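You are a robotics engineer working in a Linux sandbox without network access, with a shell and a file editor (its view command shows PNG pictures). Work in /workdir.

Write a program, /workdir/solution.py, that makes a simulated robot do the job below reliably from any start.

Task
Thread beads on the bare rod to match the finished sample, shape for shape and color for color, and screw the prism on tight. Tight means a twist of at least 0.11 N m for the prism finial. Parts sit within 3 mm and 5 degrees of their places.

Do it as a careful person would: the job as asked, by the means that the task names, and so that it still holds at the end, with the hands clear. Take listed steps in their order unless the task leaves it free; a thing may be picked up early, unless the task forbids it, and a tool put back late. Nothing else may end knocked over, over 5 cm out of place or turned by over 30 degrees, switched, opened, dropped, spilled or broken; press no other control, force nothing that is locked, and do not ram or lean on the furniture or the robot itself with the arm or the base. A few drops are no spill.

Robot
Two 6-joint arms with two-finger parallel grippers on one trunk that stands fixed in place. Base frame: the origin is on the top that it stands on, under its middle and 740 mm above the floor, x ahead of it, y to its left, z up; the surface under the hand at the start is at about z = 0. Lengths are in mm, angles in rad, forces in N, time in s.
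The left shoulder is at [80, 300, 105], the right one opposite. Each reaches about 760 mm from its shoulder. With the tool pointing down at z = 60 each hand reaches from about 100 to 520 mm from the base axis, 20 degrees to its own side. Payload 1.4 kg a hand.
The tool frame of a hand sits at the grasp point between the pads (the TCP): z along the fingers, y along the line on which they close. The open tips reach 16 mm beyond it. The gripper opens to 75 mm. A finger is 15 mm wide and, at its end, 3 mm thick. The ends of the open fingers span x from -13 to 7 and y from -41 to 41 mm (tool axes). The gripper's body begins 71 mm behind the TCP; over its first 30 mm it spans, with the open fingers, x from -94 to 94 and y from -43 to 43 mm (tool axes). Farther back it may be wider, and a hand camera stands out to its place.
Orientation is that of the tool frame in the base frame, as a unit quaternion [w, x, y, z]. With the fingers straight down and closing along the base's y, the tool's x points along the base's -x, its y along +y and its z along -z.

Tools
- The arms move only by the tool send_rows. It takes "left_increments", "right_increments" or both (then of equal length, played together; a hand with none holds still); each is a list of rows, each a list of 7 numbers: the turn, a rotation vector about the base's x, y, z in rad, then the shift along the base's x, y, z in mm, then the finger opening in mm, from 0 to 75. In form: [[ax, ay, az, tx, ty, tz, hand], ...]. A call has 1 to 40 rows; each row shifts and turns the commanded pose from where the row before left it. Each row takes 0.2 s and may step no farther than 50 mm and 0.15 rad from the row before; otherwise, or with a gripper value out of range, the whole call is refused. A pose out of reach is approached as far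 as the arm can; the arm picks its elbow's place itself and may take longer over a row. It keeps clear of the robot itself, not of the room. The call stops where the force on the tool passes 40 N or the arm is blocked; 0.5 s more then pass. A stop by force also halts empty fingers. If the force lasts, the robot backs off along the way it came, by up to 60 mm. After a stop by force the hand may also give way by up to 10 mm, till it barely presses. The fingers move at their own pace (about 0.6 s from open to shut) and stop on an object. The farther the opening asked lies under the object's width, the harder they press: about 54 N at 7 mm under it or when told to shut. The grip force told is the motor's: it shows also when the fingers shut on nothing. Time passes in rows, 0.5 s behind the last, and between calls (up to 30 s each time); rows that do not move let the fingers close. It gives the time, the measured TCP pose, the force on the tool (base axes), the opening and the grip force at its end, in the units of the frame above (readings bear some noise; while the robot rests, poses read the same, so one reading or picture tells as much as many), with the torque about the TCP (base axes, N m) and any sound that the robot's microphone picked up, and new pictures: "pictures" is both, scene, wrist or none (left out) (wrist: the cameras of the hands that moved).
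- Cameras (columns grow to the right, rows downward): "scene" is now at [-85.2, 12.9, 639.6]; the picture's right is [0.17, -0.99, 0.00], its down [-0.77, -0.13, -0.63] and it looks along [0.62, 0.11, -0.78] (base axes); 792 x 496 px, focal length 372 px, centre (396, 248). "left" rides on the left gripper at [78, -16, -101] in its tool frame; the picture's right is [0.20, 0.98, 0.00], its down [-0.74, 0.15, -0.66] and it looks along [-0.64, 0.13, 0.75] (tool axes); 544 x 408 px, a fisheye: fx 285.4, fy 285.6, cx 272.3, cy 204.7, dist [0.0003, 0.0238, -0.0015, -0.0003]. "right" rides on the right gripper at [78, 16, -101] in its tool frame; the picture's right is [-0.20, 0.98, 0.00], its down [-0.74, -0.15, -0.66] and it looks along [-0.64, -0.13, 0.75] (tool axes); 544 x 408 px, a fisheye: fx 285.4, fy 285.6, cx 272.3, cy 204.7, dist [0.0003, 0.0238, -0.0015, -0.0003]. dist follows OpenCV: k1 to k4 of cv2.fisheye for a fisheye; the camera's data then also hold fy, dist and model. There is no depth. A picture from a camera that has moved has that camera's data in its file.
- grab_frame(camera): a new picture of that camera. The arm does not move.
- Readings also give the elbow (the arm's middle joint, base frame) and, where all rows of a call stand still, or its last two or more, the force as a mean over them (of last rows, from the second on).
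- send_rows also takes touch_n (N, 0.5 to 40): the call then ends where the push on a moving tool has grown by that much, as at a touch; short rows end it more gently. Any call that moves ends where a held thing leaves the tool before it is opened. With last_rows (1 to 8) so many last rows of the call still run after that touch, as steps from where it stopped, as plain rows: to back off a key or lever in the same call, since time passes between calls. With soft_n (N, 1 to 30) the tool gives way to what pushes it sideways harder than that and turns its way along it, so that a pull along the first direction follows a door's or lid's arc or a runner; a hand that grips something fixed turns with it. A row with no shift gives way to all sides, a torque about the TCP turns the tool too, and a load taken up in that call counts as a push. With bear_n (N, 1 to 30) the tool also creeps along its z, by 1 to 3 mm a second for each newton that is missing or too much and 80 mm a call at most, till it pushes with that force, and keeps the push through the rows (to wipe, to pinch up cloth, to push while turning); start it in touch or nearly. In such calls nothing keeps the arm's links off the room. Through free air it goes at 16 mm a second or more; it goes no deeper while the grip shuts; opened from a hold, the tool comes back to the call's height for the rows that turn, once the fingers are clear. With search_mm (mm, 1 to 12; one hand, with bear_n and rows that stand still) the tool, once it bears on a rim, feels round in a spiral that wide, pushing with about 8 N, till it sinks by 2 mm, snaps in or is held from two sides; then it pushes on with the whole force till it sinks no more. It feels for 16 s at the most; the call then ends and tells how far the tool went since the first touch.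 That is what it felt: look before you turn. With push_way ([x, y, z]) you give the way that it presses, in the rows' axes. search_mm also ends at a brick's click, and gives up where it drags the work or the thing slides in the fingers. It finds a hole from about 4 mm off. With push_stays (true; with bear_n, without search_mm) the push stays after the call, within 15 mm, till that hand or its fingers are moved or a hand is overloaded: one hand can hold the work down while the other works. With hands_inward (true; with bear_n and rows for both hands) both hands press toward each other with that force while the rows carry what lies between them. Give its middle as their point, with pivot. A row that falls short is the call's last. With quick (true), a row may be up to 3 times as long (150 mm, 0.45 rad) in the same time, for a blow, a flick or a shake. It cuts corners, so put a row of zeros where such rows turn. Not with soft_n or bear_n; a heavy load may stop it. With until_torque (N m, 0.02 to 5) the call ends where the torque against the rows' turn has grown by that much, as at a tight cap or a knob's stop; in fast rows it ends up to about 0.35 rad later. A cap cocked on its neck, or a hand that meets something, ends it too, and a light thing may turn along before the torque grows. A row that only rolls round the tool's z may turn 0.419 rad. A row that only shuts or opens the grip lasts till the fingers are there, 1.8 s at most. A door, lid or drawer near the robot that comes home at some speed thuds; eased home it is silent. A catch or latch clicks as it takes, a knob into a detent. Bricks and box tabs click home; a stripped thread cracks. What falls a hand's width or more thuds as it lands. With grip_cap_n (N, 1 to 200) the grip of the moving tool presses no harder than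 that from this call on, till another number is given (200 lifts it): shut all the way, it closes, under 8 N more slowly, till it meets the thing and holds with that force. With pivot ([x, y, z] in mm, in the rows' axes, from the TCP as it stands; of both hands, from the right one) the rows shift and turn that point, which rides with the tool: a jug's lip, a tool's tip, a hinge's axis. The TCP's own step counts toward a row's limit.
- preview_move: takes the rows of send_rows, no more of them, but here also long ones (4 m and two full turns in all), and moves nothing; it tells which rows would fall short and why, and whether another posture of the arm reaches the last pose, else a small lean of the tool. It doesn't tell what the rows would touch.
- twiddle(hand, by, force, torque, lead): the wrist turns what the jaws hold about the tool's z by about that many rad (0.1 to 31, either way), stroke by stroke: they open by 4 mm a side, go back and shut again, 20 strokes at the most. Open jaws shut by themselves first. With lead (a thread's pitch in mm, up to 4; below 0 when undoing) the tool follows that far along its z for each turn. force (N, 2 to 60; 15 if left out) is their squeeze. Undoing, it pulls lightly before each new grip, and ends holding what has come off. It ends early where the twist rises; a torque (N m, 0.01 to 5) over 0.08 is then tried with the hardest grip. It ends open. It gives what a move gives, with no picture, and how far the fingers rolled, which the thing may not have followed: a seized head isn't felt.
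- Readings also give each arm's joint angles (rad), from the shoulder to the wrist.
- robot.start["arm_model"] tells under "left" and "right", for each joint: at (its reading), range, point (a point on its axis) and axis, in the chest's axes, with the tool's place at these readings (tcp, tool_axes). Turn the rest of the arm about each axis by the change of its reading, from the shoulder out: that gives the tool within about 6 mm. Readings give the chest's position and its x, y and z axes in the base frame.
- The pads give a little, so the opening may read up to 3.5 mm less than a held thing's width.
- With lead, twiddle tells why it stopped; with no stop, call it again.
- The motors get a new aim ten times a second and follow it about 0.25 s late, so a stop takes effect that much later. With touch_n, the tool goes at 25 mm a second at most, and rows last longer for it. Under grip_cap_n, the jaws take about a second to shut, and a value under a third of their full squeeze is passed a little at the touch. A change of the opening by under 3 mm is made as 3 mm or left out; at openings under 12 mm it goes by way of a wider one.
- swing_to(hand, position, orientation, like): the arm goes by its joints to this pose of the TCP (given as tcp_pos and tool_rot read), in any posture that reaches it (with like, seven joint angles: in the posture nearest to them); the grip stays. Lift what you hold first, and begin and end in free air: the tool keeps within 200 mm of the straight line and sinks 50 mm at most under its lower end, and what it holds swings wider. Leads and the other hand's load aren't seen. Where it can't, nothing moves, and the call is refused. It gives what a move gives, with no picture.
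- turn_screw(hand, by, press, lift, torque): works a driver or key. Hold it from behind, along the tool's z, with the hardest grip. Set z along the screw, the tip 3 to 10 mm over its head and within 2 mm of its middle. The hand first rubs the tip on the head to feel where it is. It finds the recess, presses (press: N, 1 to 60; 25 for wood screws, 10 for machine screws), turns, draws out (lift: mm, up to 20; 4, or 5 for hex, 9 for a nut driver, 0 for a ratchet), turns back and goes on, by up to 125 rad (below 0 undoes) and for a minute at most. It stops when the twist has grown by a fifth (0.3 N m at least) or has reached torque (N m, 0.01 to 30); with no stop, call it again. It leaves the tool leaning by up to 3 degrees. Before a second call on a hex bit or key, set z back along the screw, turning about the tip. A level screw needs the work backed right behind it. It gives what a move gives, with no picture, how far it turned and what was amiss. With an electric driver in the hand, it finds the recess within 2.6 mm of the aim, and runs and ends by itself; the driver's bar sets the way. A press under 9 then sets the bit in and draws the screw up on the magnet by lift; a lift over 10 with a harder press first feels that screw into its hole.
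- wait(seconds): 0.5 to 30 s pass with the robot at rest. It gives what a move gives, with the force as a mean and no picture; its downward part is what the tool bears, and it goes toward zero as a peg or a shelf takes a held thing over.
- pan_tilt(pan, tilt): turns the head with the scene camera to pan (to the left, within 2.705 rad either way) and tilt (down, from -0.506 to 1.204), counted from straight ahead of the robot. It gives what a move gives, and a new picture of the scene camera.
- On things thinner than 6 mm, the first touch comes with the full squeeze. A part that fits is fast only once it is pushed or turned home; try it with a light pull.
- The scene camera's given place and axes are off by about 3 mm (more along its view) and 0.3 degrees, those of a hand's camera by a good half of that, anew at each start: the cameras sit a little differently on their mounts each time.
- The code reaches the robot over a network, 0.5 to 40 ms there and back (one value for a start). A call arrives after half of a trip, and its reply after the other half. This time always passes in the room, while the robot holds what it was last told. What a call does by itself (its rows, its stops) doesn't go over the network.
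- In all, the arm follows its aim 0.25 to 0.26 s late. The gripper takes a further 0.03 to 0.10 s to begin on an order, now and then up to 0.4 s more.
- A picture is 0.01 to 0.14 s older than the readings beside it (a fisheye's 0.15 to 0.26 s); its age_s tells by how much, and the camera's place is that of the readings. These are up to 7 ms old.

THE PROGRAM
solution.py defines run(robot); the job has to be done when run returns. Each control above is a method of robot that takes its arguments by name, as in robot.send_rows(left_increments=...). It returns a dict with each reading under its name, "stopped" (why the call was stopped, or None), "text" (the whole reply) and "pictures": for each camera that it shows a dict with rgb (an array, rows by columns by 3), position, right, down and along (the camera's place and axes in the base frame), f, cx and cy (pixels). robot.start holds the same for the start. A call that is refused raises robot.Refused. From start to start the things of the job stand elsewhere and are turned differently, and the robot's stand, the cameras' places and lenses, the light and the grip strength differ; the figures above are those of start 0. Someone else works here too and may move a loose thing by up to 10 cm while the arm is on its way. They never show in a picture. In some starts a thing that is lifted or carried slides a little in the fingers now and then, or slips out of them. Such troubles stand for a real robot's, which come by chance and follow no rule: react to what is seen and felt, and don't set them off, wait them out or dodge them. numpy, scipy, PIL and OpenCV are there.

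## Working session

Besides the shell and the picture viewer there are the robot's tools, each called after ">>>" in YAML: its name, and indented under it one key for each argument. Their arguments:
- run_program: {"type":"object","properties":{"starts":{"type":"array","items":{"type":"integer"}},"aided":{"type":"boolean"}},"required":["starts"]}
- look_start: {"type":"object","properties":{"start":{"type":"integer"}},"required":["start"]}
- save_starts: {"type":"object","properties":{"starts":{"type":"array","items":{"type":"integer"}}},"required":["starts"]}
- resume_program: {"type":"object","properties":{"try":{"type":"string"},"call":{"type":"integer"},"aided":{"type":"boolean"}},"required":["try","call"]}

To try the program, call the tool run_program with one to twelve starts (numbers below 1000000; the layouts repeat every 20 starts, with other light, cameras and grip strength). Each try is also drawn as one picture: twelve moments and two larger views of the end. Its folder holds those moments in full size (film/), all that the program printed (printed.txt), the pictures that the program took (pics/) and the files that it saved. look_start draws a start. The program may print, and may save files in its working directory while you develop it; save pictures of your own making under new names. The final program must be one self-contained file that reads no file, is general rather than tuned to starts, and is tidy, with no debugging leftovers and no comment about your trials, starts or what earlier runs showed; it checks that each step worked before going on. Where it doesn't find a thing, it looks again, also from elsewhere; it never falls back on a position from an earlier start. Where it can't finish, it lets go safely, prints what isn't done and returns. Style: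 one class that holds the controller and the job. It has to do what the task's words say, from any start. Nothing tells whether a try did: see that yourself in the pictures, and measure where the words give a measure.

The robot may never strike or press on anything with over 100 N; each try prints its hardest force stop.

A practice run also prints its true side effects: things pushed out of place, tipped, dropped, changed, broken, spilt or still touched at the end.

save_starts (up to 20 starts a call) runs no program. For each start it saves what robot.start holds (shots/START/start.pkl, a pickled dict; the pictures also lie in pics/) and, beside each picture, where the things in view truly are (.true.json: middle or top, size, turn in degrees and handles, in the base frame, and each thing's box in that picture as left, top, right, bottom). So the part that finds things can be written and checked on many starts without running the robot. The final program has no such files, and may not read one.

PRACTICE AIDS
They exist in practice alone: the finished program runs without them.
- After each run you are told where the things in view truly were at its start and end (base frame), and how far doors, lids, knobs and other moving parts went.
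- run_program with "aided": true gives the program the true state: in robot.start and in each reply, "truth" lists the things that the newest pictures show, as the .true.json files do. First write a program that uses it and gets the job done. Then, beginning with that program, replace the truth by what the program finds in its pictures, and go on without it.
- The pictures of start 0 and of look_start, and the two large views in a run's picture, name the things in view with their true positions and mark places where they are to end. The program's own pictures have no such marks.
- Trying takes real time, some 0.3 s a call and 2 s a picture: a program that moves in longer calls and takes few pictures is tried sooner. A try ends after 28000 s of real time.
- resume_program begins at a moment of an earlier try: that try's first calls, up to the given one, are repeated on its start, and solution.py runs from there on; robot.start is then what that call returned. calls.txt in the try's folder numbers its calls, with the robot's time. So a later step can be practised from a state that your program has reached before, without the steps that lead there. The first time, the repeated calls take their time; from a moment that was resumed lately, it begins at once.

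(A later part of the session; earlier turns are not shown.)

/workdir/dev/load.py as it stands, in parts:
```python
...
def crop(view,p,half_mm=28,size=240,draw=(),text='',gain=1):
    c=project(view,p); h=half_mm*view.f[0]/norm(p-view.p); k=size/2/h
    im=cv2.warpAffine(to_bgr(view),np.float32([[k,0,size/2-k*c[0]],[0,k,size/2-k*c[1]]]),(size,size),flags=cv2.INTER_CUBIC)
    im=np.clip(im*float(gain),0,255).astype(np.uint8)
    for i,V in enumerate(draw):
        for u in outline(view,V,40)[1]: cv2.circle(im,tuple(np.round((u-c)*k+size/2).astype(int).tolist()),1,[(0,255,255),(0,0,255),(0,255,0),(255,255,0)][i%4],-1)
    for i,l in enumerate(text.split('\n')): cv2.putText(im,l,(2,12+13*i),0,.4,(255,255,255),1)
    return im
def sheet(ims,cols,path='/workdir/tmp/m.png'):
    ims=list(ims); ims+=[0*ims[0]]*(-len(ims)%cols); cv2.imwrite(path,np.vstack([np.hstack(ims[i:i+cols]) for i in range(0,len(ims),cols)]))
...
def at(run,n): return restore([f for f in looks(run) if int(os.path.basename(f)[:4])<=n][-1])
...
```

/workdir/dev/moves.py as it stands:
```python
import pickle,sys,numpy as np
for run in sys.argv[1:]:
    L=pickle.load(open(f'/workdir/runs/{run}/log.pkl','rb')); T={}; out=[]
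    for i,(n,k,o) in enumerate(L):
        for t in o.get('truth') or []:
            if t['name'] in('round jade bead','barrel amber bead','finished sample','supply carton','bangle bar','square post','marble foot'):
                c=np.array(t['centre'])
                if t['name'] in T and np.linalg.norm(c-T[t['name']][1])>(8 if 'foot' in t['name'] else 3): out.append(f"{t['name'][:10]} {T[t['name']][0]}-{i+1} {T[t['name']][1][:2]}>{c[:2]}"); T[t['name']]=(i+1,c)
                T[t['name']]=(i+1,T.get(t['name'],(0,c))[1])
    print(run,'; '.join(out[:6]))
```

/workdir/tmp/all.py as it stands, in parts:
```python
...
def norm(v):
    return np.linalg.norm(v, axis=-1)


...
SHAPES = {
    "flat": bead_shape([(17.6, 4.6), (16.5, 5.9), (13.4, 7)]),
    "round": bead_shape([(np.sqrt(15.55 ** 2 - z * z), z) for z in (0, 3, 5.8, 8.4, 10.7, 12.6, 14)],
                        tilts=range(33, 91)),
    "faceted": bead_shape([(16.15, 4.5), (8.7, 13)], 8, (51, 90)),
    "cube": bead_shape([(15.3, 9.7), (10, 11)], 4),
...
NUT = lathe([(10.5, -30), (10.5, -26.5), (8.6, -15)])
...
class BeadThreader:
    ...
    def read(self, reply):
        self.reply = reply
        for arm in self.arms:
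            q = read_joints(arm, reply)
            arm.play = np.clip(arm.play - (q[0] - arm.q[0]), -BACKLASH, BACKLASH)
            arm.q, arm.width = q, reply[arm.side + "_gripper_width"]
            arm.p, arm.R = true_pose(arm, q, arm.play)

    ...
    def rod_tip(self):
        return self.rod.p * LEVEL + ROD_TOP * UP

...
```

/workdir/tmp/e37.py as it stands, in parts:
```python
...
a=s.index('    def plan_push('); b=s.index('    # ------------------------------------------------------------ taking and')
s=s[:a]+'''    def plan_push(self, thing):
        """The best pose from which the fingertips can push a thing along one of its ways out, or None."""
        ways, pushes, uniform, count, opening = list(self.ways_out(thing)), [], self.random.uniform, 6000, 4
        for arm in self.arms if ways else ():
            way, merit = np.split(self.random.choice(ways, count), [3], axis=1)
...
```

>>> run_program:
  starts: [120,121,123,124,128,129,131,135,137,138,136,130]
  aided: true

```text
start 120: the program ran to its end; ended at 1630 s after 962 calls; force stops 0; side effects: none; picture: runs/039_start120/film.png
truly, at the start (base frame, mm): marble foot middle [257.0, 44.0, 132.0], turned -72.0 degrees; flat onyx bead middle [380.0, 85.0, 7.0], turned 124.0 degrees; round amethyst bead middle [120.0, 86.0, 14.0], turned 9.0 degrees; flat moonstone bead middle [227.0, -191.0, 7.0], turned 5.0 degrees; faceted lapis bead middle [334.0, 191.0, 13.0], turned -133.0 degrees; cube amber bead middle [313.0, 325.0, 11.0], turned -66.0 degrees; barrel jade bead middle [412.0, 11.0, 13.0], turned -16.0 degrees; flat moonstone bead middle [362.0, 396.0, 7.0], turned -143.0 degrees; round rose quartz bead middle [305.0, -187.0, 14.0], turned 129.0 degrees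; cube lapis bead middle [409.0, 184.0, 11.0], turned 44.0 degrees; faceted amethyst bead middle [474.0, -91.0, 13.0], turned -76.0 degrees; prism finial middle [144.0, 17.0, 17.0], turned -102.0 degrees; square post middle [342.0, -420.0, 14.0], turned 4.0 degrees; medium ring cone middle [262.0, -355.0, 34.0], turned -90.0 degrees; bangle bar middle [422.0, -460.0, 23.0], turned -88.0 degrees; barrel amber bead middle [273.0, 189.0, 13.0], turned -53.0 degrees
truly, at the end (base frame, mm): marble foot middle [248.0, 48.0, 132.0], turned -83.0 degrees; flat onyx bead middle [247.0, 48.0, 43.0], turned 79.0 degrees; round amethyst bead middle [248.0, 48.0, 64.0], turned -78.0 degrees; flat moonstone bead middle [248.0, 48.0, 172.0], turned 16.0 degrees; faceted lapis bead middle [248.0, 48.0, 105.0], turned -175.0 degrees; cube amber bead middle [248.0, 48.0, 128.0], turned -108.0 degrees; barrel jade bead middle [248.0, 48.0, 152.0], turned -1.0 degrees; flat moonstone bead middle [248.0, 48.0, 85.0], turned 86.0 degrees; round rose quartz bead middle [248.0, 48.0, 193.0], turned 119.0 degrees; cube lapis bead middle [248.0, 48.0, 218.0], turned -1.0 degrees; faceted amethyst bead middle [248.0, 48.0, 241.0], turned -66.0 degrees; prism finial middle [248.0, 48.0, 284.0], turned 143.0 degrees; medium ring cone middle [262.0, -355.0, 34.0], turned -90.0 degrees; square post middle [342.0, -420.0, 14.0], turned 4.0 degrees; short ring cone middle [267.0, -422.0, 26.0], turned -90.0 degrees; bangle bar middle [422.0, -460.0, 23.0], turned -88.0 degrees
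The sample, from the bottom: flat black, round violet, flat white, faceted blue, cube amber, barrel green, flat white, round pink, cube blue, faceted violet.
A setback: the fingers did not get hold of the flat black bead.
Done: the beads match the sample and the prism is screwed on tight.

start 121: the program ran to its end; ended at 1557 s after 948 calls; force stops 0; side effects: none; picture: runs/039_start121/film.png
truly, at the start (base frame, mm): marble foot middle [320.0, 7.0, 132.0], turned 105.0 degrees; flat onyx bead middle [90.0, -16.0, 7.0], turned 111.0 degrees; round amethyst bead middle [444.0, -17.0, 14.0], turned -84.0 degrees; flat moonstone bead middle [152.0, -75.0, 7.0], turned 88.0 degrees; faceted lapis bead middle [327.0, 127.0, 13.0], turned -99.0 degrees; cube amber bead middle [178.0, 270.0, 11.0], turned 0.0 degrees; barrel jade bead middle [501.0, -88.0, 13.0], turned 143.0 degrees; flat moonstone bead middle [188.0, 65.0, 7.0], turned 52.0 degrees; round rose quartz bead middle [207.0, -68.0, 14.0], turned -72.0 degrees; cube lapis bead middle [229.0, 235.0, 11.0], turned 100.0 degrees; faceted amethyst bead middle [336.0, -185.0, 13.0], turned -52.0 degrees; prism finial middle [269.0, -212.0, 17.0], turned 91.0 degrees; medium ring cone middle [262.0, -405.0, 34.0], turned -90.0 degrees; round jade bead middle [354.0, -118.0, 14.0], turned -154.0 degrees; square post middle [342.0, -470.0, 14.0], turned 4.0 degrees; barrel amber bead middle [273.0, 139.0, 13.0], turned -53.0 degrees
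truly, at the end (base frame, mm): marble foot middle [320.0, 7.0, 132.0], turned 105.0 degrees; flat onyx bead middle [320.0, 7.0, 43.0], turned -115.0 degrees; round amethyst bead middle [321.0, 7.0, 64.0], turned -62.0 degrees; flat moonstone bead middle [320.0, 7.0, 172.0], turned 117.0 degrees; faceted lapis bead middle [320.0, 7.0, 105.0], turned -122.0 degrees; cube amber bead middle [320.0, 7.0, 128.0], turned -7.0 degrees; barrel jade bead middle [320.0, 7.0, 152.0], turned 162.0 degrees; flat moonstone bead middle [321.0, 7.0, 85.0], turned 38.0 degrees; round rose quartz bead middle [320.0, 7.0, 193.0], turned -54.0 degrees; cube lapis bead middle [320.0, 6.0, 218.0], turned 94.0 degrees; faceted amethyst bead middle [321.0, 7.0, 241.0], turned -19.0 degrees; prism finial middle [320.0, 7.0, 284.0], turned 157.0 degrees; medium ring cone middle [262.0, -405.0, 34.0], turned -90.0 degrees; square post middle [342.0, -470.0, 14.0], turned 4.0 degrees; short ring cone middle [267.0, -472.0, 26.0], turned -90.0 degrees; bangle bar middle [422.0, -510.0, 23.0], turned -88.0 degrees
The sample, from the bottom: flat black, round violet, flat white, faceted blue, cube amber, barrel green, flat white, round pink, cube blue, faceted violet.
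Done: the beads match the sample and the prism is screwed on tight.

start 123: the program ran to its end; ended at 1573 s after 969 calls; force stops 0; side effects: none; picture: runs/039_start123/film.png
truly, at the start (base frame, mm): marble foot middle [148.0, -76.0, 132.0], turned -122.0 degrees; flat onyx bead middle [297.0, -125.0, 7.0], turned -151.0 degrees; round amethyst bead middle [400.0, -21.0, 14.0], turned -104.0 degrees; flat moonstone bead middle [336.0, -192.0, 7.0], turned 161.0 degrees; faceted lapis bead middle [283.0, -52.0, 13.0], turned -147.0 degrees; cube amber bead middle [214.0, 136.0, 11.0], turned 67.0 degrees; barrel jade bead middle [215.0, -225.0, 13.0], turned -120.0 degrees; flat moonstone bead middle [358.0, 108.0, 7.0], turned 10.0 degrees; round rose quartz bead middle [318.0, -439.0, 14.0], turned -131.0 degrees; cube lapis bead middle [147.0, 166.0, 11.0], turned -18.0 degrees; faceted amethyst bead middle [361.0, -117.0, 13.0], turned 29.0 degrees; prism finial middle [307.0, -310.0, 17.0], turned 31.0 degrees; round jade bead middle [404.0, -218.0, 14.0], turned -154.0 degrees; finished sample middle [487.0, 93.0, 158.0], turned -70.0 degrees; medium ring cone middle [312.0, -505.0, 34.0], turned -90.0 degrees; supply carton middle [657.0, 340.0, 40.0], turned -86.0 degrees
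truly, at the end (base frame, mm): marble foot middle [149.0, -76.0, 132.0], turned -122.0 degrees; flat onyx bead middle [148.0, -76.0, 43.0], turned -148.0 degrees; round amethyst bead middle [149.0, -76.0, 64.0], turned -141.0 degrees; flat moonstone bead middle [149.0, -76.0, 172.0], turned 159.0 degrees; faceted lapis bead middle [149.0, -76.0, 105.0], turned -125.0 degrees; cube amber bead middle [149.0, -76.0, 128.0], turned -12.0 degrees; barrel jade bead middle [149.0, -76.0, 152.0], turned -42.0 degrees; flat moonstone bead middle [149.0, -76.0, 85.0], turned -11.0 degrees; round rose quartz bead middle [148.0, -76.0, 193.0], turned 40.0 degrees; cube lapis bead middle [149.0, -76.0, 218.0], turned 17.0 degrees; faceted amethyst bead middle [149.0, -76.0, 241.0], turned -42.0 degrees; prism finial middle [149.0, -76.0, 284.0], turned 172.0 degrees; medium ring cone middle [312.0, -505.0, 34.0], turned -90.0 degrees; medium ring cone middle [242.0, -540.0, 34.0], turned -90.0 degrees
The sample, from the bottom: flat black, round violet, flat white, faceted blue, cube amber, barrel green, flat white, round pink, cube blue, faceted violet.
A setback: the prism left the fingers.
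Done: the beads match the sample and the prism is screwed on tight.

start 124: the program ran to its end; ended at 1579 s after 946 calls; force stops 0; side effects: none; picture: runs/039_start124/film.png
truly, at the start (base frame, mm): marble foot middle [290.0, -175.0, 132.0], turned 107.0 degrees; flat onyx bead middle [410.0, -40.0, 7.0], turned 56.0 degrees; round amethyst bead middle [439.0, 22.0, 14.0], turned 81.0 degrees; flat moonstone bead middle [293.0, -295.0, 7.0], turned -119.0 degrees; faceted lapis bead middle [222.0, -68.0, 13.0], turned -173.0 degrees; cube amber bead middle [304.0, 114.0, 11.0], turned 74.0 degrees; barrel jade bead middle [409.0, -123.0, 13.0], turned -3.0 degrees; flat moonstone bead middle [92.0, 158.0, 7.0], turned 125.0 degrees; round rose quartz bead middle [287.0, -366.0, 14.0], turned 112.0 degrees; cube lapis bead middle [298.0, 186.0, 11.0], turned -75.0 degrees; faceted amethyst bead middle [119.0, -97.0, 13.0], turned 128.0 degrees; prism finial middle [382.0, -298.0, 17.0], turned -167.0 degrees; round jade bead middle [404.0, -218.0, 14.0], turned -154.0 degrees; medium ring cone middle [312.0, -505.0, 34.0], turned -90.0 degrees; supply carton middle [657.0, 340.0, 40.0], turned -86.0 degrees; barrel amber bead middle [323.0, 39.0, 13.0], turned -53.0 degrees
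truly, at the end (base frame, mm): marble foot middle [290.0, -176.0, 132.0], turned 107.0 degrees; flat onyx bead middle [290.0, -175.0, 43.0], turned 96.0 degrees; round amethyst bead middle [290.0, -176.0, 64.0], turned 89.0 degrees; flat moonstone bead middle [290.0, -176.0, 85.0], turned -176.0 degrees; faceted lapis bead middle [290.0, -175.0, 105.0], turned 141.0 degrees; cube amber bead middle [290.0, -176.0, 128.0], turned 72.0 degrees; barrel jade bead middle [290.0, -176.0, 152.0], turned -74.0 degrees; flat moonstone bead middle [290.0, -176.0, 172.0], turned 51.0 degrees; round rose quartz bead middle [290.0, -175.0, 193.0], turned 95.0 degrees; cube lapis bead middle [290.0, -176.0, 218.0], turned -109.0 degrees; faceted amethyst bead middle [290.0, -176.0, 241.0], turned 50.0 degrees; prism finial middle [290.0, -176.0, 284.0], turned 173.0 degrees; medium ring cone middle [312.0, -505.0, 34.0], turned -90.0 degrees; medium ring cone middle [242.0, -540.0, 34.0], turned -90.0 degrees
The sample, from the bottom: flat black, round violet, flat white, faceted blue, cube amber, barrel green, flat white, round pink, cube blue, faceted violet.
Done: the beads match the sample and the prism is screwed on tight.

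start 128: the program ran to its end; ended at 1618 s after 970 calls; force stops 0; side effects: none; picture: runs/039_start128/film.png
truly, at the start (base frame, mm): marble foot middle [373.0, 61.0, 132.0], turned 127.0 degrees; flat onyx bead middle [332.0, -142.0, 7.0], turned 48.0 degrees; round amethyst bead middle [242.0, 104.0, 14.0], turned -98.0 degrees; flat moonstone bead middle [357.0, -217.0, 7.0], turned 103.0 degrees; faceted lapis bead middle [187.0, 78.0, 13.0], turned 171.0 degrees; cube amber bead middle [357.0, 350.0, 11.0], turned 12.0 degrees; barrel jade bead middle [517.0, 24.0, 13.0], turned -49.0 degrees; flat moonstone bead middle [261.0, 221.0, 7.0], turned 101.0 degrees; round rose quartz bead middle [212.0, -186.0, 14.0], turned -148.0 degrees; cube lapis bead middle [400.0, 269.0, 11.0], turned 19.0 degrees; faceted amethyst bead middle [130.0, -35.0, 13.0], turned -125.0 degrees; prism finial middle [111.0, 45.0, 17.0], turned 89.0 degrees; medium ring cone middle [312.0, -355.0, 34.0], turned -90.0 degrees; finished sample middle [526.0, 240.0, 158.0], turned -61.0 degrees; square post middle [392.0, -420.0, 14.0], turned 4.0 degrees; barrel amber bead middle [323.0, 189.0, 13.0], turned -53.0 degrees
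truly, at the end (base frame, mm): marble foot middle [372.0, 61.0, 132.0], turned 126.0 degrees; flat onyx bead middle [372.0, 61.0, 43.0], turned 65.0 degrees; round amethyst bead middle [372.0, 61.0, 64.0], turned -11.0 degrees; flat moonstone bead middle [373.0, 61.0, 172.0], turned 118.0 degrees; faceted lapis bead middle [372.0, 61.0, 105.0], turned -108.0 degrees; cube amber bead middle [372.0, 61.0, 128.0], turned 6.0 degrees; barrel jade bead middle [373.0, 61.0, 152.0], turned -21.0 degrees; flat moonstone bead middle [372.0, 61.0, 85.0], turned 144.0 degrees; round rose quartz bead middle [372.0, 61.0, 193.0], turned -110.0 degrees; cube lapis bead middle [373.0, 61.0, 218.0], turned 7.0 degrees; faceted amethyst bead middle [373.0, 61.0, 241.0], turned -21.0 degrees; prism finial middle [372.0, 61.0, 284.0], turned 58.0 degrees; medium ring cone middle [312.0, -355.0, 34.0], turned -90.0 degrees; short ring cone middle [317.0, -422.0, 26.0], turned -90.0 degrees; tall ring cone middle [242.0, -460.0, 42.0], turned -90.0 degrees; medium ring cone middle [242.0, -390.0, 34.0], turned -90.0 degrees
The sample, from the bottom: flat black, round violet, flat white, faceted blue, cube amber, barrel green, flat white, round pink, cube blue, faceted violet.
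A setback: the faceted violet bead left the fingers.
Done: the beads match the sample and the prism is screwed on tight.

start 129: the program ran to its end; ended at 1581 s after 990 calls; force stops 0; side effects: none; picture: runs/039_start129/film.png
truly, at the start (base frame, mm): marble foot middle [330.0, 19.0, 132.0], turned 82.0 degrees; flat onyx bead middle [499.0, -142.0, 7.0], turned -41.0 degrees; round amethyst bead middle [213.0, 200.0, 14.0], turned 158.0 degrees; flat moonstone bead middle [197.0, -240.0, 7.0], turned -54.0 degrees; faceted lapis bead middle [258.0, -83.0, 13.0], turned -124.0 degrees; cube amber bead middle [124.0, 177.0, 11.0], turned 121.0 degrees; barrel jade bead middle [208.0, 0.0, 13.0], turned 102.0 degrees; flat moonstone bead middle [354.0, 133.0, 7.0], turned 0.0 degrees; round rose quartz bead middle [265.0, -225.0, 14.0], turned 50.0 degrees; cube lapis bead middle [204.0, 82.0, 11.0], turned -68.0 degrees; faceted amethyst bead middle [52.0, -94.0, 13.0], turned -63.0 degrees; prism finial middle [134.0, 51.0, 17.0], turned -102.0 degrees; medium ring cone middle [262.0, -405.0, 34.0], turned -90.0 degrees; square post middle [342.0, -470.0, 14.0], turned 4.0 degrees; round jade bead middle [354.0, -118.0, 14.0], turned -154.0 degrees; barrel amber bead middle [273.0, 139.0, 13.0], turned -53.0 degrees
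truly, at the end (base frame, mm): marble foot middle [321.0, 15.0, 132.0], turned 72.0 degrees; flat onyx bead middle [320.0, 14.0, 43.0], turned -29.0 degrees; round amethyst bead middle [321.0, 15.0, 64.0], turned 146.0 degrees; flat moonstone bead middle [321.0, 15.0, 85.0], turned 62.0 degrees; faceted lapis bead middle [320.0, 15.0, 105.0], turned -170.0 degrees; cube amber bead middle [321.0, 14.0, 128.0], turned 80.0 degrees; barrel jade bead middle [320.0, 15.0, 152.0], turned 76.0 degrees; flat moonstone bead middle [321.0, 15.0, 172.0], turned -16.0 degrees; round rose quartz bead middle [321.0, 15.0, 193.0], turned 66.0 degrees; cube lapis bead middle [320.0, 15.0, 218.0], turned -91.0 degrees; faceted amethyst bead middle [320.0, 15.0, 241.0], turned 55.0 degrees; prism finial middle [321.0, 15.0, 284.0], turned 149.0 degrees; medium ring cone middle [262.0, -405.0, 34.0], turned -90.0 degrees; square post middle [342.0, -470.0, 14.0], turned 4.0 degrees; short ring cone middle [267.0, -472.0, 26.0], turned -90.0 degrees; medium ring cone middle [192.0, -440.0, 34.0], turned -90.0 degrees
The sample, from the bottom: flat black, round violet, flat white, faceted blue, cube amber, barrel green, flat white, round pink, cube blue, faceted violet.
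Done: the beads match the sample and the prism is screwed on tight.

start 131: the program ran to its end; ended at 1555 s after 937 calls; force stops 0; side effects: none; picture: runs/039_start131/film.png
truly, at the start (base frame, mm): marble foot middle [304.0, 40.0, 132.0], turned 76.0 degrees; flat onyx bead middle [277.0, -143.0, 7.0], turned 17.0 degrees; round amethyst bead middle [309.0, -72.0, 14.0], turned -19.0 degrees; flat moonstone bead middle [513.0, -116.0, 7.0], turned -136.0 degrees; faceted lapis bead middle [477.0, 29.0, 13.0], turned 10.0 degrees; cube amber bead middle [386.0, 329.0, 11.0], turned 19.0 degrees; barrel jade bead middle [343.0, -126.0, 13.0], turned 30.0 degrees; flat moonstone bead middle [164.0, 124.0, 7.0], turned -158.0 degrees; round rose quartz bead middle [356.0, -211.0, 14.0], turned -91.0 degrees; cube lapis bead middle [322.0, 235.0, 11.0], turned 95.0 degrees; faceted amethyst bead middle [108.0, 28.0, 13.0], turned -48.0 degrees; prism finial middle [178.0, 312.0, 17.0], turned 47.0 degrees; finished sample middle [472.0, 174.0, 158.0], turned -55.0 degrees; medium ring cone middle [312.0, -405.0, 34.0], turned -90.0 degrees; barrel amber bead middle [323.0, 139.0, 13.0], turned -53.0 degrees; square post middle [392.0, -470.0, 14.0], turned 4.0 degrees
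truly, at the end (base frame, mm): marble foot middle [300.0, 38.0, 132.0], turned 72.0 degrees; flat onyx bead middle [300.0, 38.0, 43.0], turned -5.0 degrees; round amethyst bead middle [300.0, 38.0, 64.0], turned 25.0 degrees; flat moonstone bead middle [300.0, 38.0, 172.0], turned -106.0 degrees; faceted lapis bead middle [300.0, 38.0, 105.0], turned 12.0 degrees; cube amber bead middle [300.0, 38.0, 128.0], turned -4.0 degrees; barrel jade bead middle [300.0, 38.0, 152.0], turned 51.0 degrees; flat moonstone bead middle [300.0, 38.0, 85.0], turned 161.0 degrees; round rose quartz bead middle [300.0, 38.0, 193.0], turned -73.0 degrees; cube lapis bead middle [300.0, 38.0, 218.0], turned 95.0 degrees; faceted amethyst bead middle [300.0, 38.0, 241.0], turned 15.0 degrees; prism finial middle [300.0, 38.0, 284.0], turned 75.0 degrees; medium ring cone middle [312.0, -405.0, 34.0], turned -90.0 degrees; medium ring cone middle [242.0, -440.0, 34.0], turned -90.0 degrees
The sample, from the bottom: flat black, round violet, flat white, faceted blue, cube amber, barrel green, flat white, round pink, cube blue, faceted violet.
Done: the beads match the sample and the prism is screwed on tight.

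start 135: the program ran to its end; ended at 1548 s after 920 calls; force stops 0; side effects: none; picture: runs/039_start135/film.png
truly, at the start (base frame, mm): marble foot middle [332.0, 10.0, 132.0], turned -90.0 degrees; flat onyx bead middle [291.0, -91.0, 7.0], turned -110.0 degrees; round amethyst bead middle [426.0, 256.0, 14.0], turned 152.0 degrees; flat moonstone bead middle [314.0, -186.0, 7.0], turned 91.0 degrees; faceted lapis bead middle [267.0, 143.0, 13.0], turned -61.0 degrees; cube amber bead middle [224.0, -100.0, 11.0], turned 139.0 degrees; barrel jade bead middle [521.0, -157.0, 13.0], turned -96.0 degrees; flat moonstone bead middle [458.0, 111.0, 7.0], turned 43.0 degrees; round rose quartz bead middle [131.0, -85.0, 14.0], turned -21.0 degrees; cube lapis bead middle [269.0, 279.0, 11.0], turned -121.0 degrees; faceted amethyst bead middle [484.0, -17.0, 13.0], turned 87.0 degrees; prism finial middle [158.0, 92.0, 17.0], turned -17.0 degrees; medium ring cone middle [312.0, -405.0, 34.0], turned -90.0 degrees; barrel amber bead middle [323.0, 139.0, 13.0], turned -53.0 degrees; square post middle [392.0, -470.0, 14.0], turned 4.0 degrees; round jade bead middle [404.0, -118.0, 14.0], turned -154.0 degrees
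truly, at the end (base frame, mm): marble foot middle [338.0, 15.0, 132.0], turned -98.0 degrees; flat onyx bead middle [338.0, 15.0, 43.0], turned -115.0 degrees; round amethyst bead middle [338.0, 14.0, 64.0], turned 90.0 degrees; flat moonstone bead middle [338.0, 14.0, 85.0], turned 60.0 degrees; faceted lapis bead middle [337.0, 15.0, 105.0], turned -26.0 degrees; cube amber bead middle [338.0, 15.0, 128.0], turned 173.0 degrees; barrel jade bead middle [337.0, 15.0, 152.0], turned -69.0 degrees; flat moonstone bead middle [337.0, 15.0, 172.0], turned 27.0 degrees; round rose quartz bead middle [338.0, 14.0, 193.0], turned 11.0 degrees; cube lapis bead middle [338.0, 15.0, 218.0], turned -101.0 degrees; faceted amethyst bead middle [338.0, 15.0, 241.0], turned 103.0 degrees; prism finial middle [338.0, 15.0, 284.0], turned 129.0 degrees; medium ring cone middle [312.0, -405.0, 34.0], turned -90.0 degrees; medium ring cone middle [242.0, -440.0, 34.0], turned -90.0 degrees; short ring cone middle [317.0, -472.0, 26.0], turned -90.0 degrees; tall ring cone middle [242.0, -510.0, 42.0], turned -90.0 degrees
The sample, from the bottom: flat black, round violet, flat white, faceted blue, cube amber, barrel green, flat white, round pink, cube blue, faceted violet.
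Done: the beads match the sample and the prism is screwed on tight.

start 137: the program ran to its end; ended at 1596 s after 1043 calls; force stops 0; side effects: none; picture: runs/039_start137/film.png
truly, at the start (base frame, mm): marble foot middle [468.0, -30.0, 132.0], turned 111.0 degrees; flat onyx bead middle [274.0, -222.0, 7.0], turned -179.0 degrees; round amethyst bead middle [272.0, -150.0, 14.0], turned -115.0 degrees; flat moonstone bead middle [185.0, -209.0, 7.0], turned 34.0 degrees; faceted lapis bead middle [183.0, -62.0, 13.0], turned 75.0 degrees; cube amber bead middle [143.0, 24.0, 11.0], turned 10.0 degrees; barrel jade bead middle [241.0, 61.0, 13.0], turned -31.0 degrees; flat moonstone bead middle [337.0, -99.0, 7.0], turned 163.0 degrees; round rose quartz bead middle [263.0, -312.0, 14.0], turned -4.0 degrees; cube lapis bead middle [389.0, 134.0, 11.0], turned -102.0 degrees; faceted amethyst bead middle [382.0, -283.0, 13.0], turned -94.0 degrees; prism finial middle [335.0, -14.0, 17.0], turned 38.0 degrees; round jade bead middle [404.0, -168.0, 14.0], turned -154.0 degrees; medium ring cone middle [312.0, -455.0, 34.0], turned -90.0 degrees; barrel amber bead middle [323.0, 89.0, 13.0], turned -53.0 degrees; square post middle [392.0, -520.0, 14.0], turned 4.0 degrees
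truly, at the end (base frame, mm): marble foot middle [463.0, -28.0, 132.0], turned 106.0 degrees; flat onyx bead middle [463.0, -28.0, 43.0], turned -112.0 degrees; round amethyst bead middle [463.0, -27.0, 64.0], turned -37.0 degrees; flat moonstone bead middle [464.0, -28.0, 172.0], turned 95.0 degrees; faceted lapis bead middle [463.0, -27.0, 105.0], turned 98.0 degrees; cube amber bead middle [463.0, -27.0, 128.0], turned -24.0 degrees; barrel jade bead middle [464.0, -28.0, 152.0], turned -71.0 degrees; flat moonstone bead middle [464.0, -27.0, 85.0], turned 164.0 degrees; round rose quartz bead middle [463.0, -28.0, 193.0], turned 88.0 degrees; cube lapis bead middle [463.0, -28.0, 218.0], turned -107.0 degrees; faceted amethyst bead middle [463.0, -28.0, 241.0], turned -40.0 degrees; prism finial middle [463.0, -28.0, 284.0], turned 65.0 degrees; medium ring cone middle [312.0, -455.0, 34.0], turned -90.0 degrees; medium ring cone middle [242.0, -490.0, 34.0], turned -90.0 degrees; short ring cone middle [317.0, -522.0, 26.0], turned -90.0 degrees
The sample, from the bottom: flat black, round violet, flat white, faceted blue, cube amber, barrel green, flat white, round pink, cube blue, faceted violet.
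Done: the beads match the sample and the prism is screwed on tight.

start 138: the program ran to its end; ended at 1566 s after 948 calls; force stops 0; side effects: none; picture: runs/039_start138/film.png
truly, at the start (base frame, mm): marble foot middle [284.0, 7.0, 132.0], turned -63.0 degrees; flat onyx bead middle [303.0, -204.0, 7.0], turned -79.0 degrees; round amethyst bead middle [503.0, 378.0, 14.0], turned 1.0 degrees; flat moonstone bead middle [151.0, 32.0, 7.0], turned 55.0 degrees; cube amber bead middle [191.0, 159.0, 11.0], turned 87.0 degrees; barrel jade bead middle [317.0, 130.0, 13.0], turned 64.0 degrees; flat moonstone bead middle [281.0, 309.0, 7.0], turned 141.0 degrees; round rose quartz bead middle [477.0, -145.0, 14.0], turned -166.0 degrees; cube lapis bead middle [377.0, 358.0, 11.0], turned -175.0 degrees; faceted amethyst bead middle [118.0, -157.0, 13.0], turned 122.0 degrees; prism finial middle [398.0, 78.0, 17.0], turned -96.0 degrees; square post middle [392.0, -370.0, 14.0], turned 4.0 degrees; medium ring cone middle [312.0, -305.0, 34.0], turned -90.0 degrees; barrel amber bead middle [323.0, 239.0, 13.0], turned -53.0 degrees; short ring cone middle [317.0, -372.0, 26.0], turned -90.0 degrees; bangle bar middle [472.0, -410.0, 23.0], turned -88.0 degrees
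truly, at the end (base frame, mm): marble foot middle [283.0, 8.0, 132.0], turned -65.0 degrees; flat onyx bead middle [284.0, 8.0, 43.0], turned -77.0 degrees; round amethyst bead middle [284.0, 8.0, 64.0], turned -80.0 degrees; flat moonstone bead middle [284.0, 8.0, 172.0], turned 29.0 degrees; faceted lapis bead middle [284.0, 8.0, 105.0], turned 58.0 degrees; cube amber bead middle [284.0, 8.0, 128.0], turned 97.0 degrees; barrel jade bead middle [284.0, 8.0, 152.0], turned 55.0 degrees; flat moonstone bead middle [284.0, 8.0, 85.0], turned 122.0 degrees; round rose quartz bead middle [283.0, 7.0, 193.0], turned -142.0 degrees; cube lapis bead middle [283.0, 8.0, 218.0], turned 170.0 degrees; faceted amethyst bead middle [284.0, 8.0, 241.0], turned -167.0 degrees; prism finial middle [283.0, 8.0, 284.0], turned 46.0 degrees; short ring cone middle [317.0, -372.0, 26.0], turned -90.0 degrees; tall ring cone middle [242.0, -410.0, 42.0], turned -90.0 degrees; short ring cone middle [312.0, -440.0, 26.0], turned -90.0 degrees; medium ring cone middle [312.0, -305.0, 34.0], turned -90.0 degrees
The sample, from the bottom: flat black, round violet, flat white, faceted blue, cube amber, barrel green, flat white, round pink, cube blue, faceted violet.
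Done: the beads match the sample and the prism is screwed on tight.

start 136: the program ran to its end; ended at 1562 s after 979 calls; force stops 0; side effects: none; picture: runs/039_start136/film.png
truly, at the start (base frame, mm): marble foot middle [310.0, -33.0, 132.0], turned -89.0 degrees; flat onyx bead middle [139.0, 126.0, 7.0], turned -69.0 degrees; round amethyst bead middle [260.0, 185.0, 14.0], turned 143.0 degrees; flat moonstone bead middle [306.0, -139.0, 7.0], turned -55.0 degrees; faceted lapis bead middle [469.0, 319.0, 13.0], turned -155.0 degrees; cube amber bead middle [154.0, -29.0, 11.0], turned 22.0 degrees; barrel jade bead middle [472.0, -55.0, 13.0], turned 10.0 degrees; flat moonstone bead middle [236.0, 127.0, 7.0], turned -84.0 degrees; round rose quartz bead middle [134.0, 44.0, 14.0], turned -47.0 degrees; cube lapis bead middle [248.0, 249.0, 11.0], turned -62.0 degrees; faceted amethyst bead middle [416.0, -6.0, 13.0], turned -72.0 degrees; prism finial middle [87.0, -174.0, 17.0], turned 3.0 degrees; medium ring cone middle [312.0, -405.0, 34.0], turned -90.0 degrees; finished sample middle [491.0, 144.0, 158.0], turned -125.0 degrees; barrel amber bead middle [323.0, 139.0, 13.0], turned -53.0 degrees; square post middle [392.0, -470.0, 14.0], turned 4.0 degrees
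truly, at the end (base frame, mm): marble foot middle [311.0, -33.0, 132.0], turned -89.0 degrees; flat onyx bead middle [310.0, -33.0, 43.0], turned -100.0 degrees; round amethyst bead middle [310.0, -33.0, 64.0], turned 114.0 degrees; flat moonstone bead middle [311.0, -33.0, 85.0], turned -66.0 degrees; faceted lapis bead middle [310.0, -33.0, 105.0], turned 148.0 degrees; cube amber bead middle [310.0, -33.0, 128.0], turned 83.0 degrees; barrel jade bead middle [310.0, -33.0, 152.0], turned 47.0 degrees; flat moonstone bead middle [310.0, -33.0, 172.0], turned -112.0 degrees; round rose quartz bead middle [310.0, -33.0, 193.0], turned -87.0 degrees; cube lapis bead middle [311.0, -33.0, 218.0], turned -88.0 degrees; faceted amethyst bead middle [310.0, -33.0, 241.0], turned -77.0 degrees; prism finial middle [311.0, -33.0, 284.0], turned 44.0 degrees; medium ring cone middle [312.0, -405.0, 34.0], turned -90.0 degrees; medium ring cone middle [242.0, -440.0, 34.0], turned -90.0 degrees; short ring cone middle [317.0, -472.0, 26.0], turned -90.0 degrees; tall ring cone middle [242.0, -510.0, 42.0], turned -90.0 degrees
The sample, from the bottom: flat black, round violet, flat white, faceted blue, cube amber, barrel green, flat white, round pink, cube blue, faceted violet.
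Done: the beads match the sample and the prism is screwed on tight.

start 130: the program ran to its end; ended at 1808 s after 1176 calls; force stops 0; side effects: none; picture: runs/039_start130/film.png
truly, at the start (base frame, mm): marble foot middle [323.0, 370.0, 132.0], turned -25.0 degrees; flat onyx bead middle [154.0, -254.0, 7.0], turned -44.0 degrees; round amethyst bead middle [282.0, -109.0, 14.0], turned -164.0 degrees; flat moonstone bead middle [479.0, -122.0, 7.0], turned -12.0 degrees; faceted lapis bead middle [203.0, 179.0, 13.0], turned 92.0 degrees; cube amber bead middle [187.0, 93.0, 11.0], turned 107.0 degrees; barrel jade bead middle [151.0, -62.0, 13.0], turned -30.0 degrees; flat moonstone bead middle [61.0, 155.0, 7.0], turned 158.0 degrees; round rose quartz bead middle [497.0, -30.0, 14.0], turned 78.0 degrees; cube lapis bead middle [354.0, 144.0, 11.0], turned -3.0 degrees; faceted amethyst bead middle [205.0, -90.0, 13.0], turned -3.0 degrees; prism finial middle [245.0, -1.0, 17.0], turned -53.0 degrees; square post middle [342.0, -420.0, 14.0], turned 4.0 degrees; medium ring cone middle [262.0, -355.0, 34.0], turned -90.0 degrees; bangle bar middle [422.0, -460.0, 23.0], turned -88.0 degrees; barrel amber bead middle [273.0, 189.0, 13.0], turned -53.0 degrees
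truly, at the end (base frame, mm): marble foot middle [316.0, 373.0, 132.0], turned -35.0 degrees; flat onyx bead middle [316.0, 373.0, 43.0], turned 89.0 degrees; round amethyst bead middle [316.0, 373.0, 64.0], turned -121.0 degrees; flat moonstone bead middle [316.0, 373.0, 172.0], turned -27.0 degrees; faceted lapis bead middle [316.0, 373.0, 105.0], turned 63.0 degrees; cube amber bead middle [316.0, 373.0, 128.0], turned -133.0 degrees; barrel jade bead middle [316.0, 373.0, 152.0], turned 58.0 degrees; flat moonstone bead middle [316.0, 373.0, 85.0], turned 159.0 degrees; round rose quartz bead middle [316.0, 373.0, 193.0], turned 118.0 degrees; cube lapis bead middle [316.0, 373.0, 218.0], turned 46.0 degrees; faceted amethyst bead middle [316.0, 373.0, 241.0], turned 66.0 degrees; prism finial middle [316.0, 373.0, 284.0], turned 166.0 degrees; medium ring cone middle [262.0, -355.0, 34.0], turned -90.0 degrees; square post middle [342.0, -420.0, 14.0], turned 4.0 degrees; short ring cone middle [267.0, -422.0, 26.0], turned -90.0 degrees; bangle bar middle [422.0, -460.0, 23.0], turned -88.0 degrees
The sample, from the bottom: flat black, round violet, flat white, faceted blue, cube amber, barrel green, flat white, round pink, cube blue, faceted violet.
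A setback: the flat white bead left the fingers.
A setback: the flat white bead does not show in the fingers.
A setback: the rod is not where it stood.
Done: the beads match the sample and the prism is screwed on tight.
```

```bash
cd /workdir && cat dev/tw2.py; python3 dev/tw2.py $(ls -d runs/039_* ) 2>&1 | cut -c1-420 | head -60
```

```text
import pickle,sys,numpy as np
for run in sys.argv[1:]:
    L=pickle.load(open(f'/workdir/runs/{run}/log.pkl','rb')); out=open(f'/workdir/runs/{run}/out.txt').read().split('\n')
    l=[l for l in out if 'STROKES' in l]
    if not l: continue
    l=l[0]; a=int(l[1:l.index(']')]); h=l.split()[2]; T={}; line=[]; last=None; tot=0
    for i in range(len(L)):
        n,k,o=L[i]
        for x in o.get('truth') or []: T[x['name']]=x
        if i>a:
            f,p=T['marble foot'],T['prism finial']; rel=(p['yaw']-f['yaw'])%360
            if last is None: line.append(f'START rel{rel:.0f} z{p["centre"][2]:.0f}')
            else: tot+=(last-rel+180)%360-180
            last=rel
            if n=='wait' and k['seconds']>1: line.append(f"{tot:.0f}:{np.mean([L[i+d][2][h+'_wrist_torque'][2] for d in (0,1,2,3) if i+d<len(L)]):.2f}")
    print(run,h,' '.join(line),f'END {tot:.0f} rel{rel:.0f} z{p["centre"][2]:.0f}')
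Traceback (most recent call last):
  File "/workdir/dev/tw2.py", line 3, in <module>
    L=pickle.load(open(f'/workdir/runs/{run}/log.pkl','rb')); out=open(f'/workdir/runs/{run}/out.txt').read().split('\n')
                  ~~~~^^^^^^^^^^^^^^^^^^^^^^^^^^^^^^^^^^^^^
FileNotFoundError: [Errno 2] No such file or directory: '/workdir/runs/runs/039_start120/log.pkl'
```

```bash
cd /workdir && python3 dev/tw2.py $(cd runs; ls -d 039_* ) 2>&1 | cut -c1-420; grep -v 'stops so far' runs/039_start120/out.txt | sed -n '/HOLD/,$p' | grep -v settle | cut -c1-150 | head -80
```

```text
039_start120 right START rel316 z289 2221:0.08 2227:0.19 2235:0.17 2240:0.02 2242:0.11 2246:0.24 2250:0.22 END 2250 rel226 z284
039_start121 left START rel128 z289 2221:0.10 2224:0.15 2230:0.14 2236:0.25 END 2236 rel52 z284
039_start123 left START rel8 z289 799:0.01 2192:0.08 2204:0.02 2228:0.20 2234:0.24 END 2234 rel294 z284
039_start124 left START rel125 z289 2158:-0.01 2171:0.01 2195:0.09 2201:0.11 2205:0.02 2207:0.16 2213:0.22 2219:0.19 END 2219 rel66 z284
039_start128 left START rel16 z289 2215:0.12 2216:0.00 2219:0.12 2226:0.15 2233:0.17 2238:0.19 2244:0.21 END 2244 rel292 z284
039_start129 right START rel147 z289 2214:0.13 2220:0.13 2222:0.17 2224:0.18 2229:0.23 END 2230 rel77 z284
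039_start130 left START rel286 z289 2176:0.06 2193:0.08 2200:0.09 2206:0.11 2213:0.12 2220:0.13 2227:0.17 2233:0.19 2238:0.19 2243:0.17 2245:0.21 END 2245 rel201 z284
039_start131 right START rel79 z289 1888:0.06 2213:0.09 2220:0.13 2227:0.17 2231:0.18 2236:0.22 END 2236 rel3 z284
039_start135 left START rel305 z289 83:0.01 303:0.03 2220:0.16 2226:0.19 2231:0.17 2234:0.19 2237:0.23 END 2238 rel227 z284
039_start136 left START rel193 z289 2162:0.01 2187:0.02 2214:0.18 2220:0.21 END 2220 rel133 z284
039_start137 right START rel30 z289 1297:-0.00 2189:0.07 2214:0.15 2221:0.19 2226:0.17 2231:0.23 END 2231 rel319 z284
039_start138 right START rel190 z289 2220:0.15 2227:0.15 2233:0.18 2239:0.20 END 2239 rel111 z284
[647] HOLD left 60 [20.  33.8 15.1] [-3.5 -7.3 -5.9] off [-1.9  2.4 -2.5] [0.0, -0.3, 18.6]
[647] STROKES right 65.0 [120.1 110.1 100.1  90.1  80.1  70.1  60.1  50.1  40.1  30.1  20.1  10.1]
[653]   twist 0.003 120
[655]   nut [255.7  44.6 289.1] m 0.72
[658]   twist 0.017 110
[660]   nut [255.7  43.7 289.2] m 0.52
[663]   twist -0.013 100
[665]   nut [256.2  44.1 289.2] m 0.67
[668]   twist 0.003 90
[670]   nut [256.8  43.9 289.3] m 0.73
[673]   twist -0.003 80
[675]   nut [256.9  43.5 288.9] m 0.74
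[678]   twist 0.013 70
[680]   nut [257.   43.3 289. ] m 0.71
[683]   twist 0.007 60
[685]   nut [257.3  43.3 289. ] m 0.72
[688]   twist 0.027 50
[690]   nut [258.8  43.9 288.9] m 0.73
[693]   twist 0.007 40
[695]   nut [259.6  43.7 288.9] m 0.74
[698]   twist -0.003 30
[700]   nut [259.5  43.3 289. ] m 0.74
[703]   twist 0.02 21
[705]   nut [259.1  42.3 288.8] m 0.66
[708]   twist 0.01 10
[710]   nut [258.7  42.5 288.9] m 0.76
[713]   nut [256.3  43.7 288.9] m 0.67
[723]   nut [255.5  44.8 288.8] m 0.69
[735]   nut [256.1  44.4 288.6] m 0.74
[745]   nut [255.9  44.  288.2] m 0.66
[756]   nut [255.4  44.9 287.8] m 0.68
[766]   nut [255.5  44.4 287.9] m 0.66
[776]   nut [255.7  44.8 287.4] m 0.67
[785]   nut [255.6  44.7 287.3] m 0.67
[794]   nut [255.4  44.7 286.8] m 0.69
[803]   nut [256.1  44.2 286.7] m 0.71
[813]   nut [255.   44.8 286.6] m 0.69
[824]   nut [255.8  44.8 286.3] m 0.7
[834]   nut [255.7  44.9 286.1] m 0.69
[846]   nut [256.4  43.8 285.8] m 0.64
[858]   nut [255.8  43.9 285.3] m 0.6
[868]   nut [256.4  43.  285.2] m 0.66
[878]   nut [257.1  43.1 285.1] m 0.67
[889]   nut [256.3  43.5 284.9] m 0.69
[898]   nut [256.1  43.7 284.6] m 0.68
[908]   nut [256.3  43.6 284.4] m 0.7
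[918]   nut [255.6  44.  284.1] m 0.68
[924]   twist 0.085 94
[929]   twist 0.19 87
[934]   twist 0.168 80
[939]   twist 0.018 73
[944]   twist 0.115 67
[949]   twist 0.242 60
[954]   twist 0.217 54
calls 962 real 3255 cpu 94
```

```bash
cd /workdir && for r in 120 130; do grep -v 'stops so far' runs/039_start$r/out.txt | grep -B7 -A7 '!!' | cut -c1-190; echo ======; done; python3 dev/moves.py $(cd runs; ls -d 039_*) 2>&1 | cut -c1-200 | head -50
```

```text
loose [('amber', 'cube', [316.0, 324.0], 2), ('amber', 'barrel', [276.0, 188.0], 2), ('brass', 'prism', [149.0, 14.0], 2), ('green', 'barrel', [415.0, 9.0], 2), ('green', 'round', [357.0, -7
[91] t=169 survey scene eye [-88.  -1. 633.] n=15 res [1.3 0.4 0.4] med 0.19 loose 13 former 0
[94] t=176 survey left eye [241. 138.  99.] n=6 res [0.8 0.3 0.2] med 0.24 loose 13 former 0
[94] APPROACH the flat black bead [382.2  83.    7. ] tilt 0 left lean 42 merit 14.5 
[95]   settle [ 0.3 -0.9  1.5]
[97]   settle [ 0.7 -0.6 -0.5]
[98]   settle [-0.1 -0.5  0.6]
  [101] !! take: the fingers did not get hold of the flat black bead
[104] t=192 survey scene eye [-88.  -1. 633.] n=15 res [1.3 0.4 0.3] med 0.19 loose 13 former 0
[107] t=200 survey right eye [412. -71. 100.] n=7 res [1.2 0.4 0.4] med 0.31 loose 13 former 0
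[110] t=207 survey scene eye [-88.  -1. 633.] n=14 res [0.8 0.4 0.3] med 0.20 loose 12 former 1
[113] t=214 survey left eye [293.  -3. 250.] n=7 res [1.4 1.4 1.3] med 1.07 loose 12 former 1
[117] t=224 survey right eye [288. -40. 214.] n=6 res [0.5 0.3 0.2] med 0.19 loose 12 former 1
[121] t=233 survey left eye [388. 242. 251.] n=2 res [0.2 0.1] med 0.18 loose 12 former 1
[125] t=242 survey left eye [310. 110. 233.] n=6 res [0.7 0.7 0.6] med 0.47 loose 12 former 1
======
[281] t=362 survey left eye [383.  -1. 101.] n=2 res [0.8 0.7] med 0.75 loose 11 former 4
[281] APPROACH the flat white bead [ 480.3 -122.4    7. ] tilt 0 left lean 42 merit 13.3 
[283]   settle [-0.8 -1.   0.6]
[287]   settle [ 0.9  1.1 -2.9]
[291]   settle [ 0.4  0.8 -0.4]
[293] TAKEN width 35.6 35.0 [ 5.1 -0.  10.8]
  [294] TEXT ['heard: thud', 'stopped in row 16 (left hand): the held thing left the tool; the commanded pose is now the measured one']
  [294] !! send: the flat white bead left the fingers
[297] t=383 survey scene eye [-89.   1. 629.] n=12 res [1.1 0.5 0.2] med 0.12 loose 10 former 5
[300] t=389 survey left eye [257. 254. 100.] n=1 res [1.1] med 1.10 loose 10 former 5
[303] t=394 survey scene eye [-89.   1. 629.] n=12 res [1.1 0.6 0.5] med 0.11 loose 10 former 5
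[306] t=401 survey left eye [247. 306.  93.] n=4 res [1.3 0.4 0.3] med 0.35 loose 10 former 5
[306] APPROACH the flat white bead [364.8 200.6   7. ] tilt 0 left lean 45 merit 12.9 
[307]   settle [-0.9  1.8  0.6]
[309]   settle [0.  0.6 0.6]
--
[518]   load [-0.9  0.6  4.3] [0.3 0.5 0. ] end [323.5 342.7 293.9] m 0.33
[518]   rod [322.5 371.9 263.4] [-0.9  0.3 -0.1] [array([0., 0., 0.])] m [0.88]
[519]   settle [-0.2 -0.5  2.5]
[523]   rod [323.  372.2 263.6] [-0.4  0.6  0.1] [array([0.1, 0.3, 0.4]), array([-0.2,  0. , -0.1])] m [0.82, 0.87]
[523]   load [1.4 1.1 1.2] [ 0.1 -0.3  0. ] end [322.6 368.4 273.4] m 0.41
[530]   settle [ 0.9 -0.2  0.4]
[543] ENTER None [ 0.5 -0.9 -5.3] h 89
  [546] !! measure_load: the flat white bead does not show in the fingers
[549]   settle [ 0.1  0.2 -0.3]
[552]   rod [322.3 372.3 263.5] [-0.7  0.1 -0.1] [array([0.1, 0.7, 0.7]), array([-0. ,  0. , -0.1])] m [0.81, 0.83]
  [552] !! measure_load: the flat white bead does not show in the fingers
[557] t=756 survey scene eye [-91.   1. 630.] n=8 res [1.4 0.2 0.1] med 0.13 loose 6 former 11
[559]   settle [-0.  -0.3  1.5]
[561]   load [1.3 0.9 3.2] [ 0.7 -0.6  0. ] end [322.8 346.5 292.8] m 0.32
[561]   rod [326.5 397.6 262.2] [ 3.1 26.  -1.3] [array([0. , 0.2, 0.1])] m [0.82]
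[562]   settle [-0.5 -1.6  4. ]
[566]   rod [323.  371.9 263.1] [-0.4  0.3 -0.4] [array([0.1, 0.5, 0.7]), array([-0.1,  0. , -0.4])] m [0.85, 0.88]
[566]   load [3.  0.1 4.6] [-0.3 -2.7  0. ] end [323.8 372.  275.9] m 0.71
--
[748]   settle [ 1.  -1.  -0.1]
[751]   settle [-0.7 -0.2 -0.8]
[753] TAKEN width 33.3 32.0 [ 0.1 -0.   6.1]
[755]   settle [-0.1  1.1  3.5]
[757]   load [0.6 0.6 5.9] [ 0.4 -1.1  0. ] end [324.1 345.9 295.4] m 0.16
[757]   rod [323.5 370.4 262.2] [-0.  -1.1 -1.3] [array([0.1, 0.4, 0.1])] m [0.52]
[760]   settle [ 2.8  1.2 -3.8]
  [764] !! measure_rod: the rod is not where it stood
[769] t=1063 survey scene eye [-91.   1. 630.] n=4 res [0.2 0.1 0.1] med 0.14 loose 2 former 15
[771]   settle [ 1.8 -1.3  1.9]
[773]   load [1.2 0.7 4.9] [-0.2 -1.3  0. ] end [326.7 343.3 292.6] m 0.15
[773]   rod [323.  371.5 262.3] [-0.6 -0.  -1.2] [array([0. , 0.4, 0.1])] m [0.62]
[774]   settle [ 1.4 -1.3  0.6]
[778]   rod [323.2 371.8 262.8] [-0.3  0.3 -0.7] [array([0.2, 1.7, 0.6]), array([ 0. , -0.5,  1.5])] m [0.48, 0.53]
[778]   load [0.7 0.5 7.5] [-0.6 -1.   0. ] end [325.3 373.3 275.5] m 0.77
======
039_start120 marble foo 944-945 [257.  44.]>[249.  47.]
039_start121 
039_start123 
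039_start124 
039_start128 
039_start129 marble foo 972-973 [330.  19.]>[322.  16.]
039_start130 
039_start131 
039_start135 
039_start136 
039_start137 
039_start138 
```

```bash
cd /workdir && cat > tmp/t.py <<'EOF'
exec(open('dev/load.py').read())
ims=[]
for n in (523,546,552,566,764,778):
    j,V=at('039_start130',n); a=[a for a in j.arms if a.load][0]; l=a.load
    vert=NUT if l.thing.kind=='prism' else SHAPES[l.thing.shape].vertices
    top=j.stack[-1]
    for v in V:
        ims.append(crop(v,j.rod_tip(),45,300,draw=[vert@(a.R@l.R).T+a.p+a.R@l.p, SHAPES[top.shape].vertices@top.R.T+top.p],text=f'{n} {v.camera.side} {norm(v.p-j.rod_tip()):.0f}',gain=1.3))
sheet(ims,4)
EOF
python3 tmp/t.py
```

```text
(no output)
```

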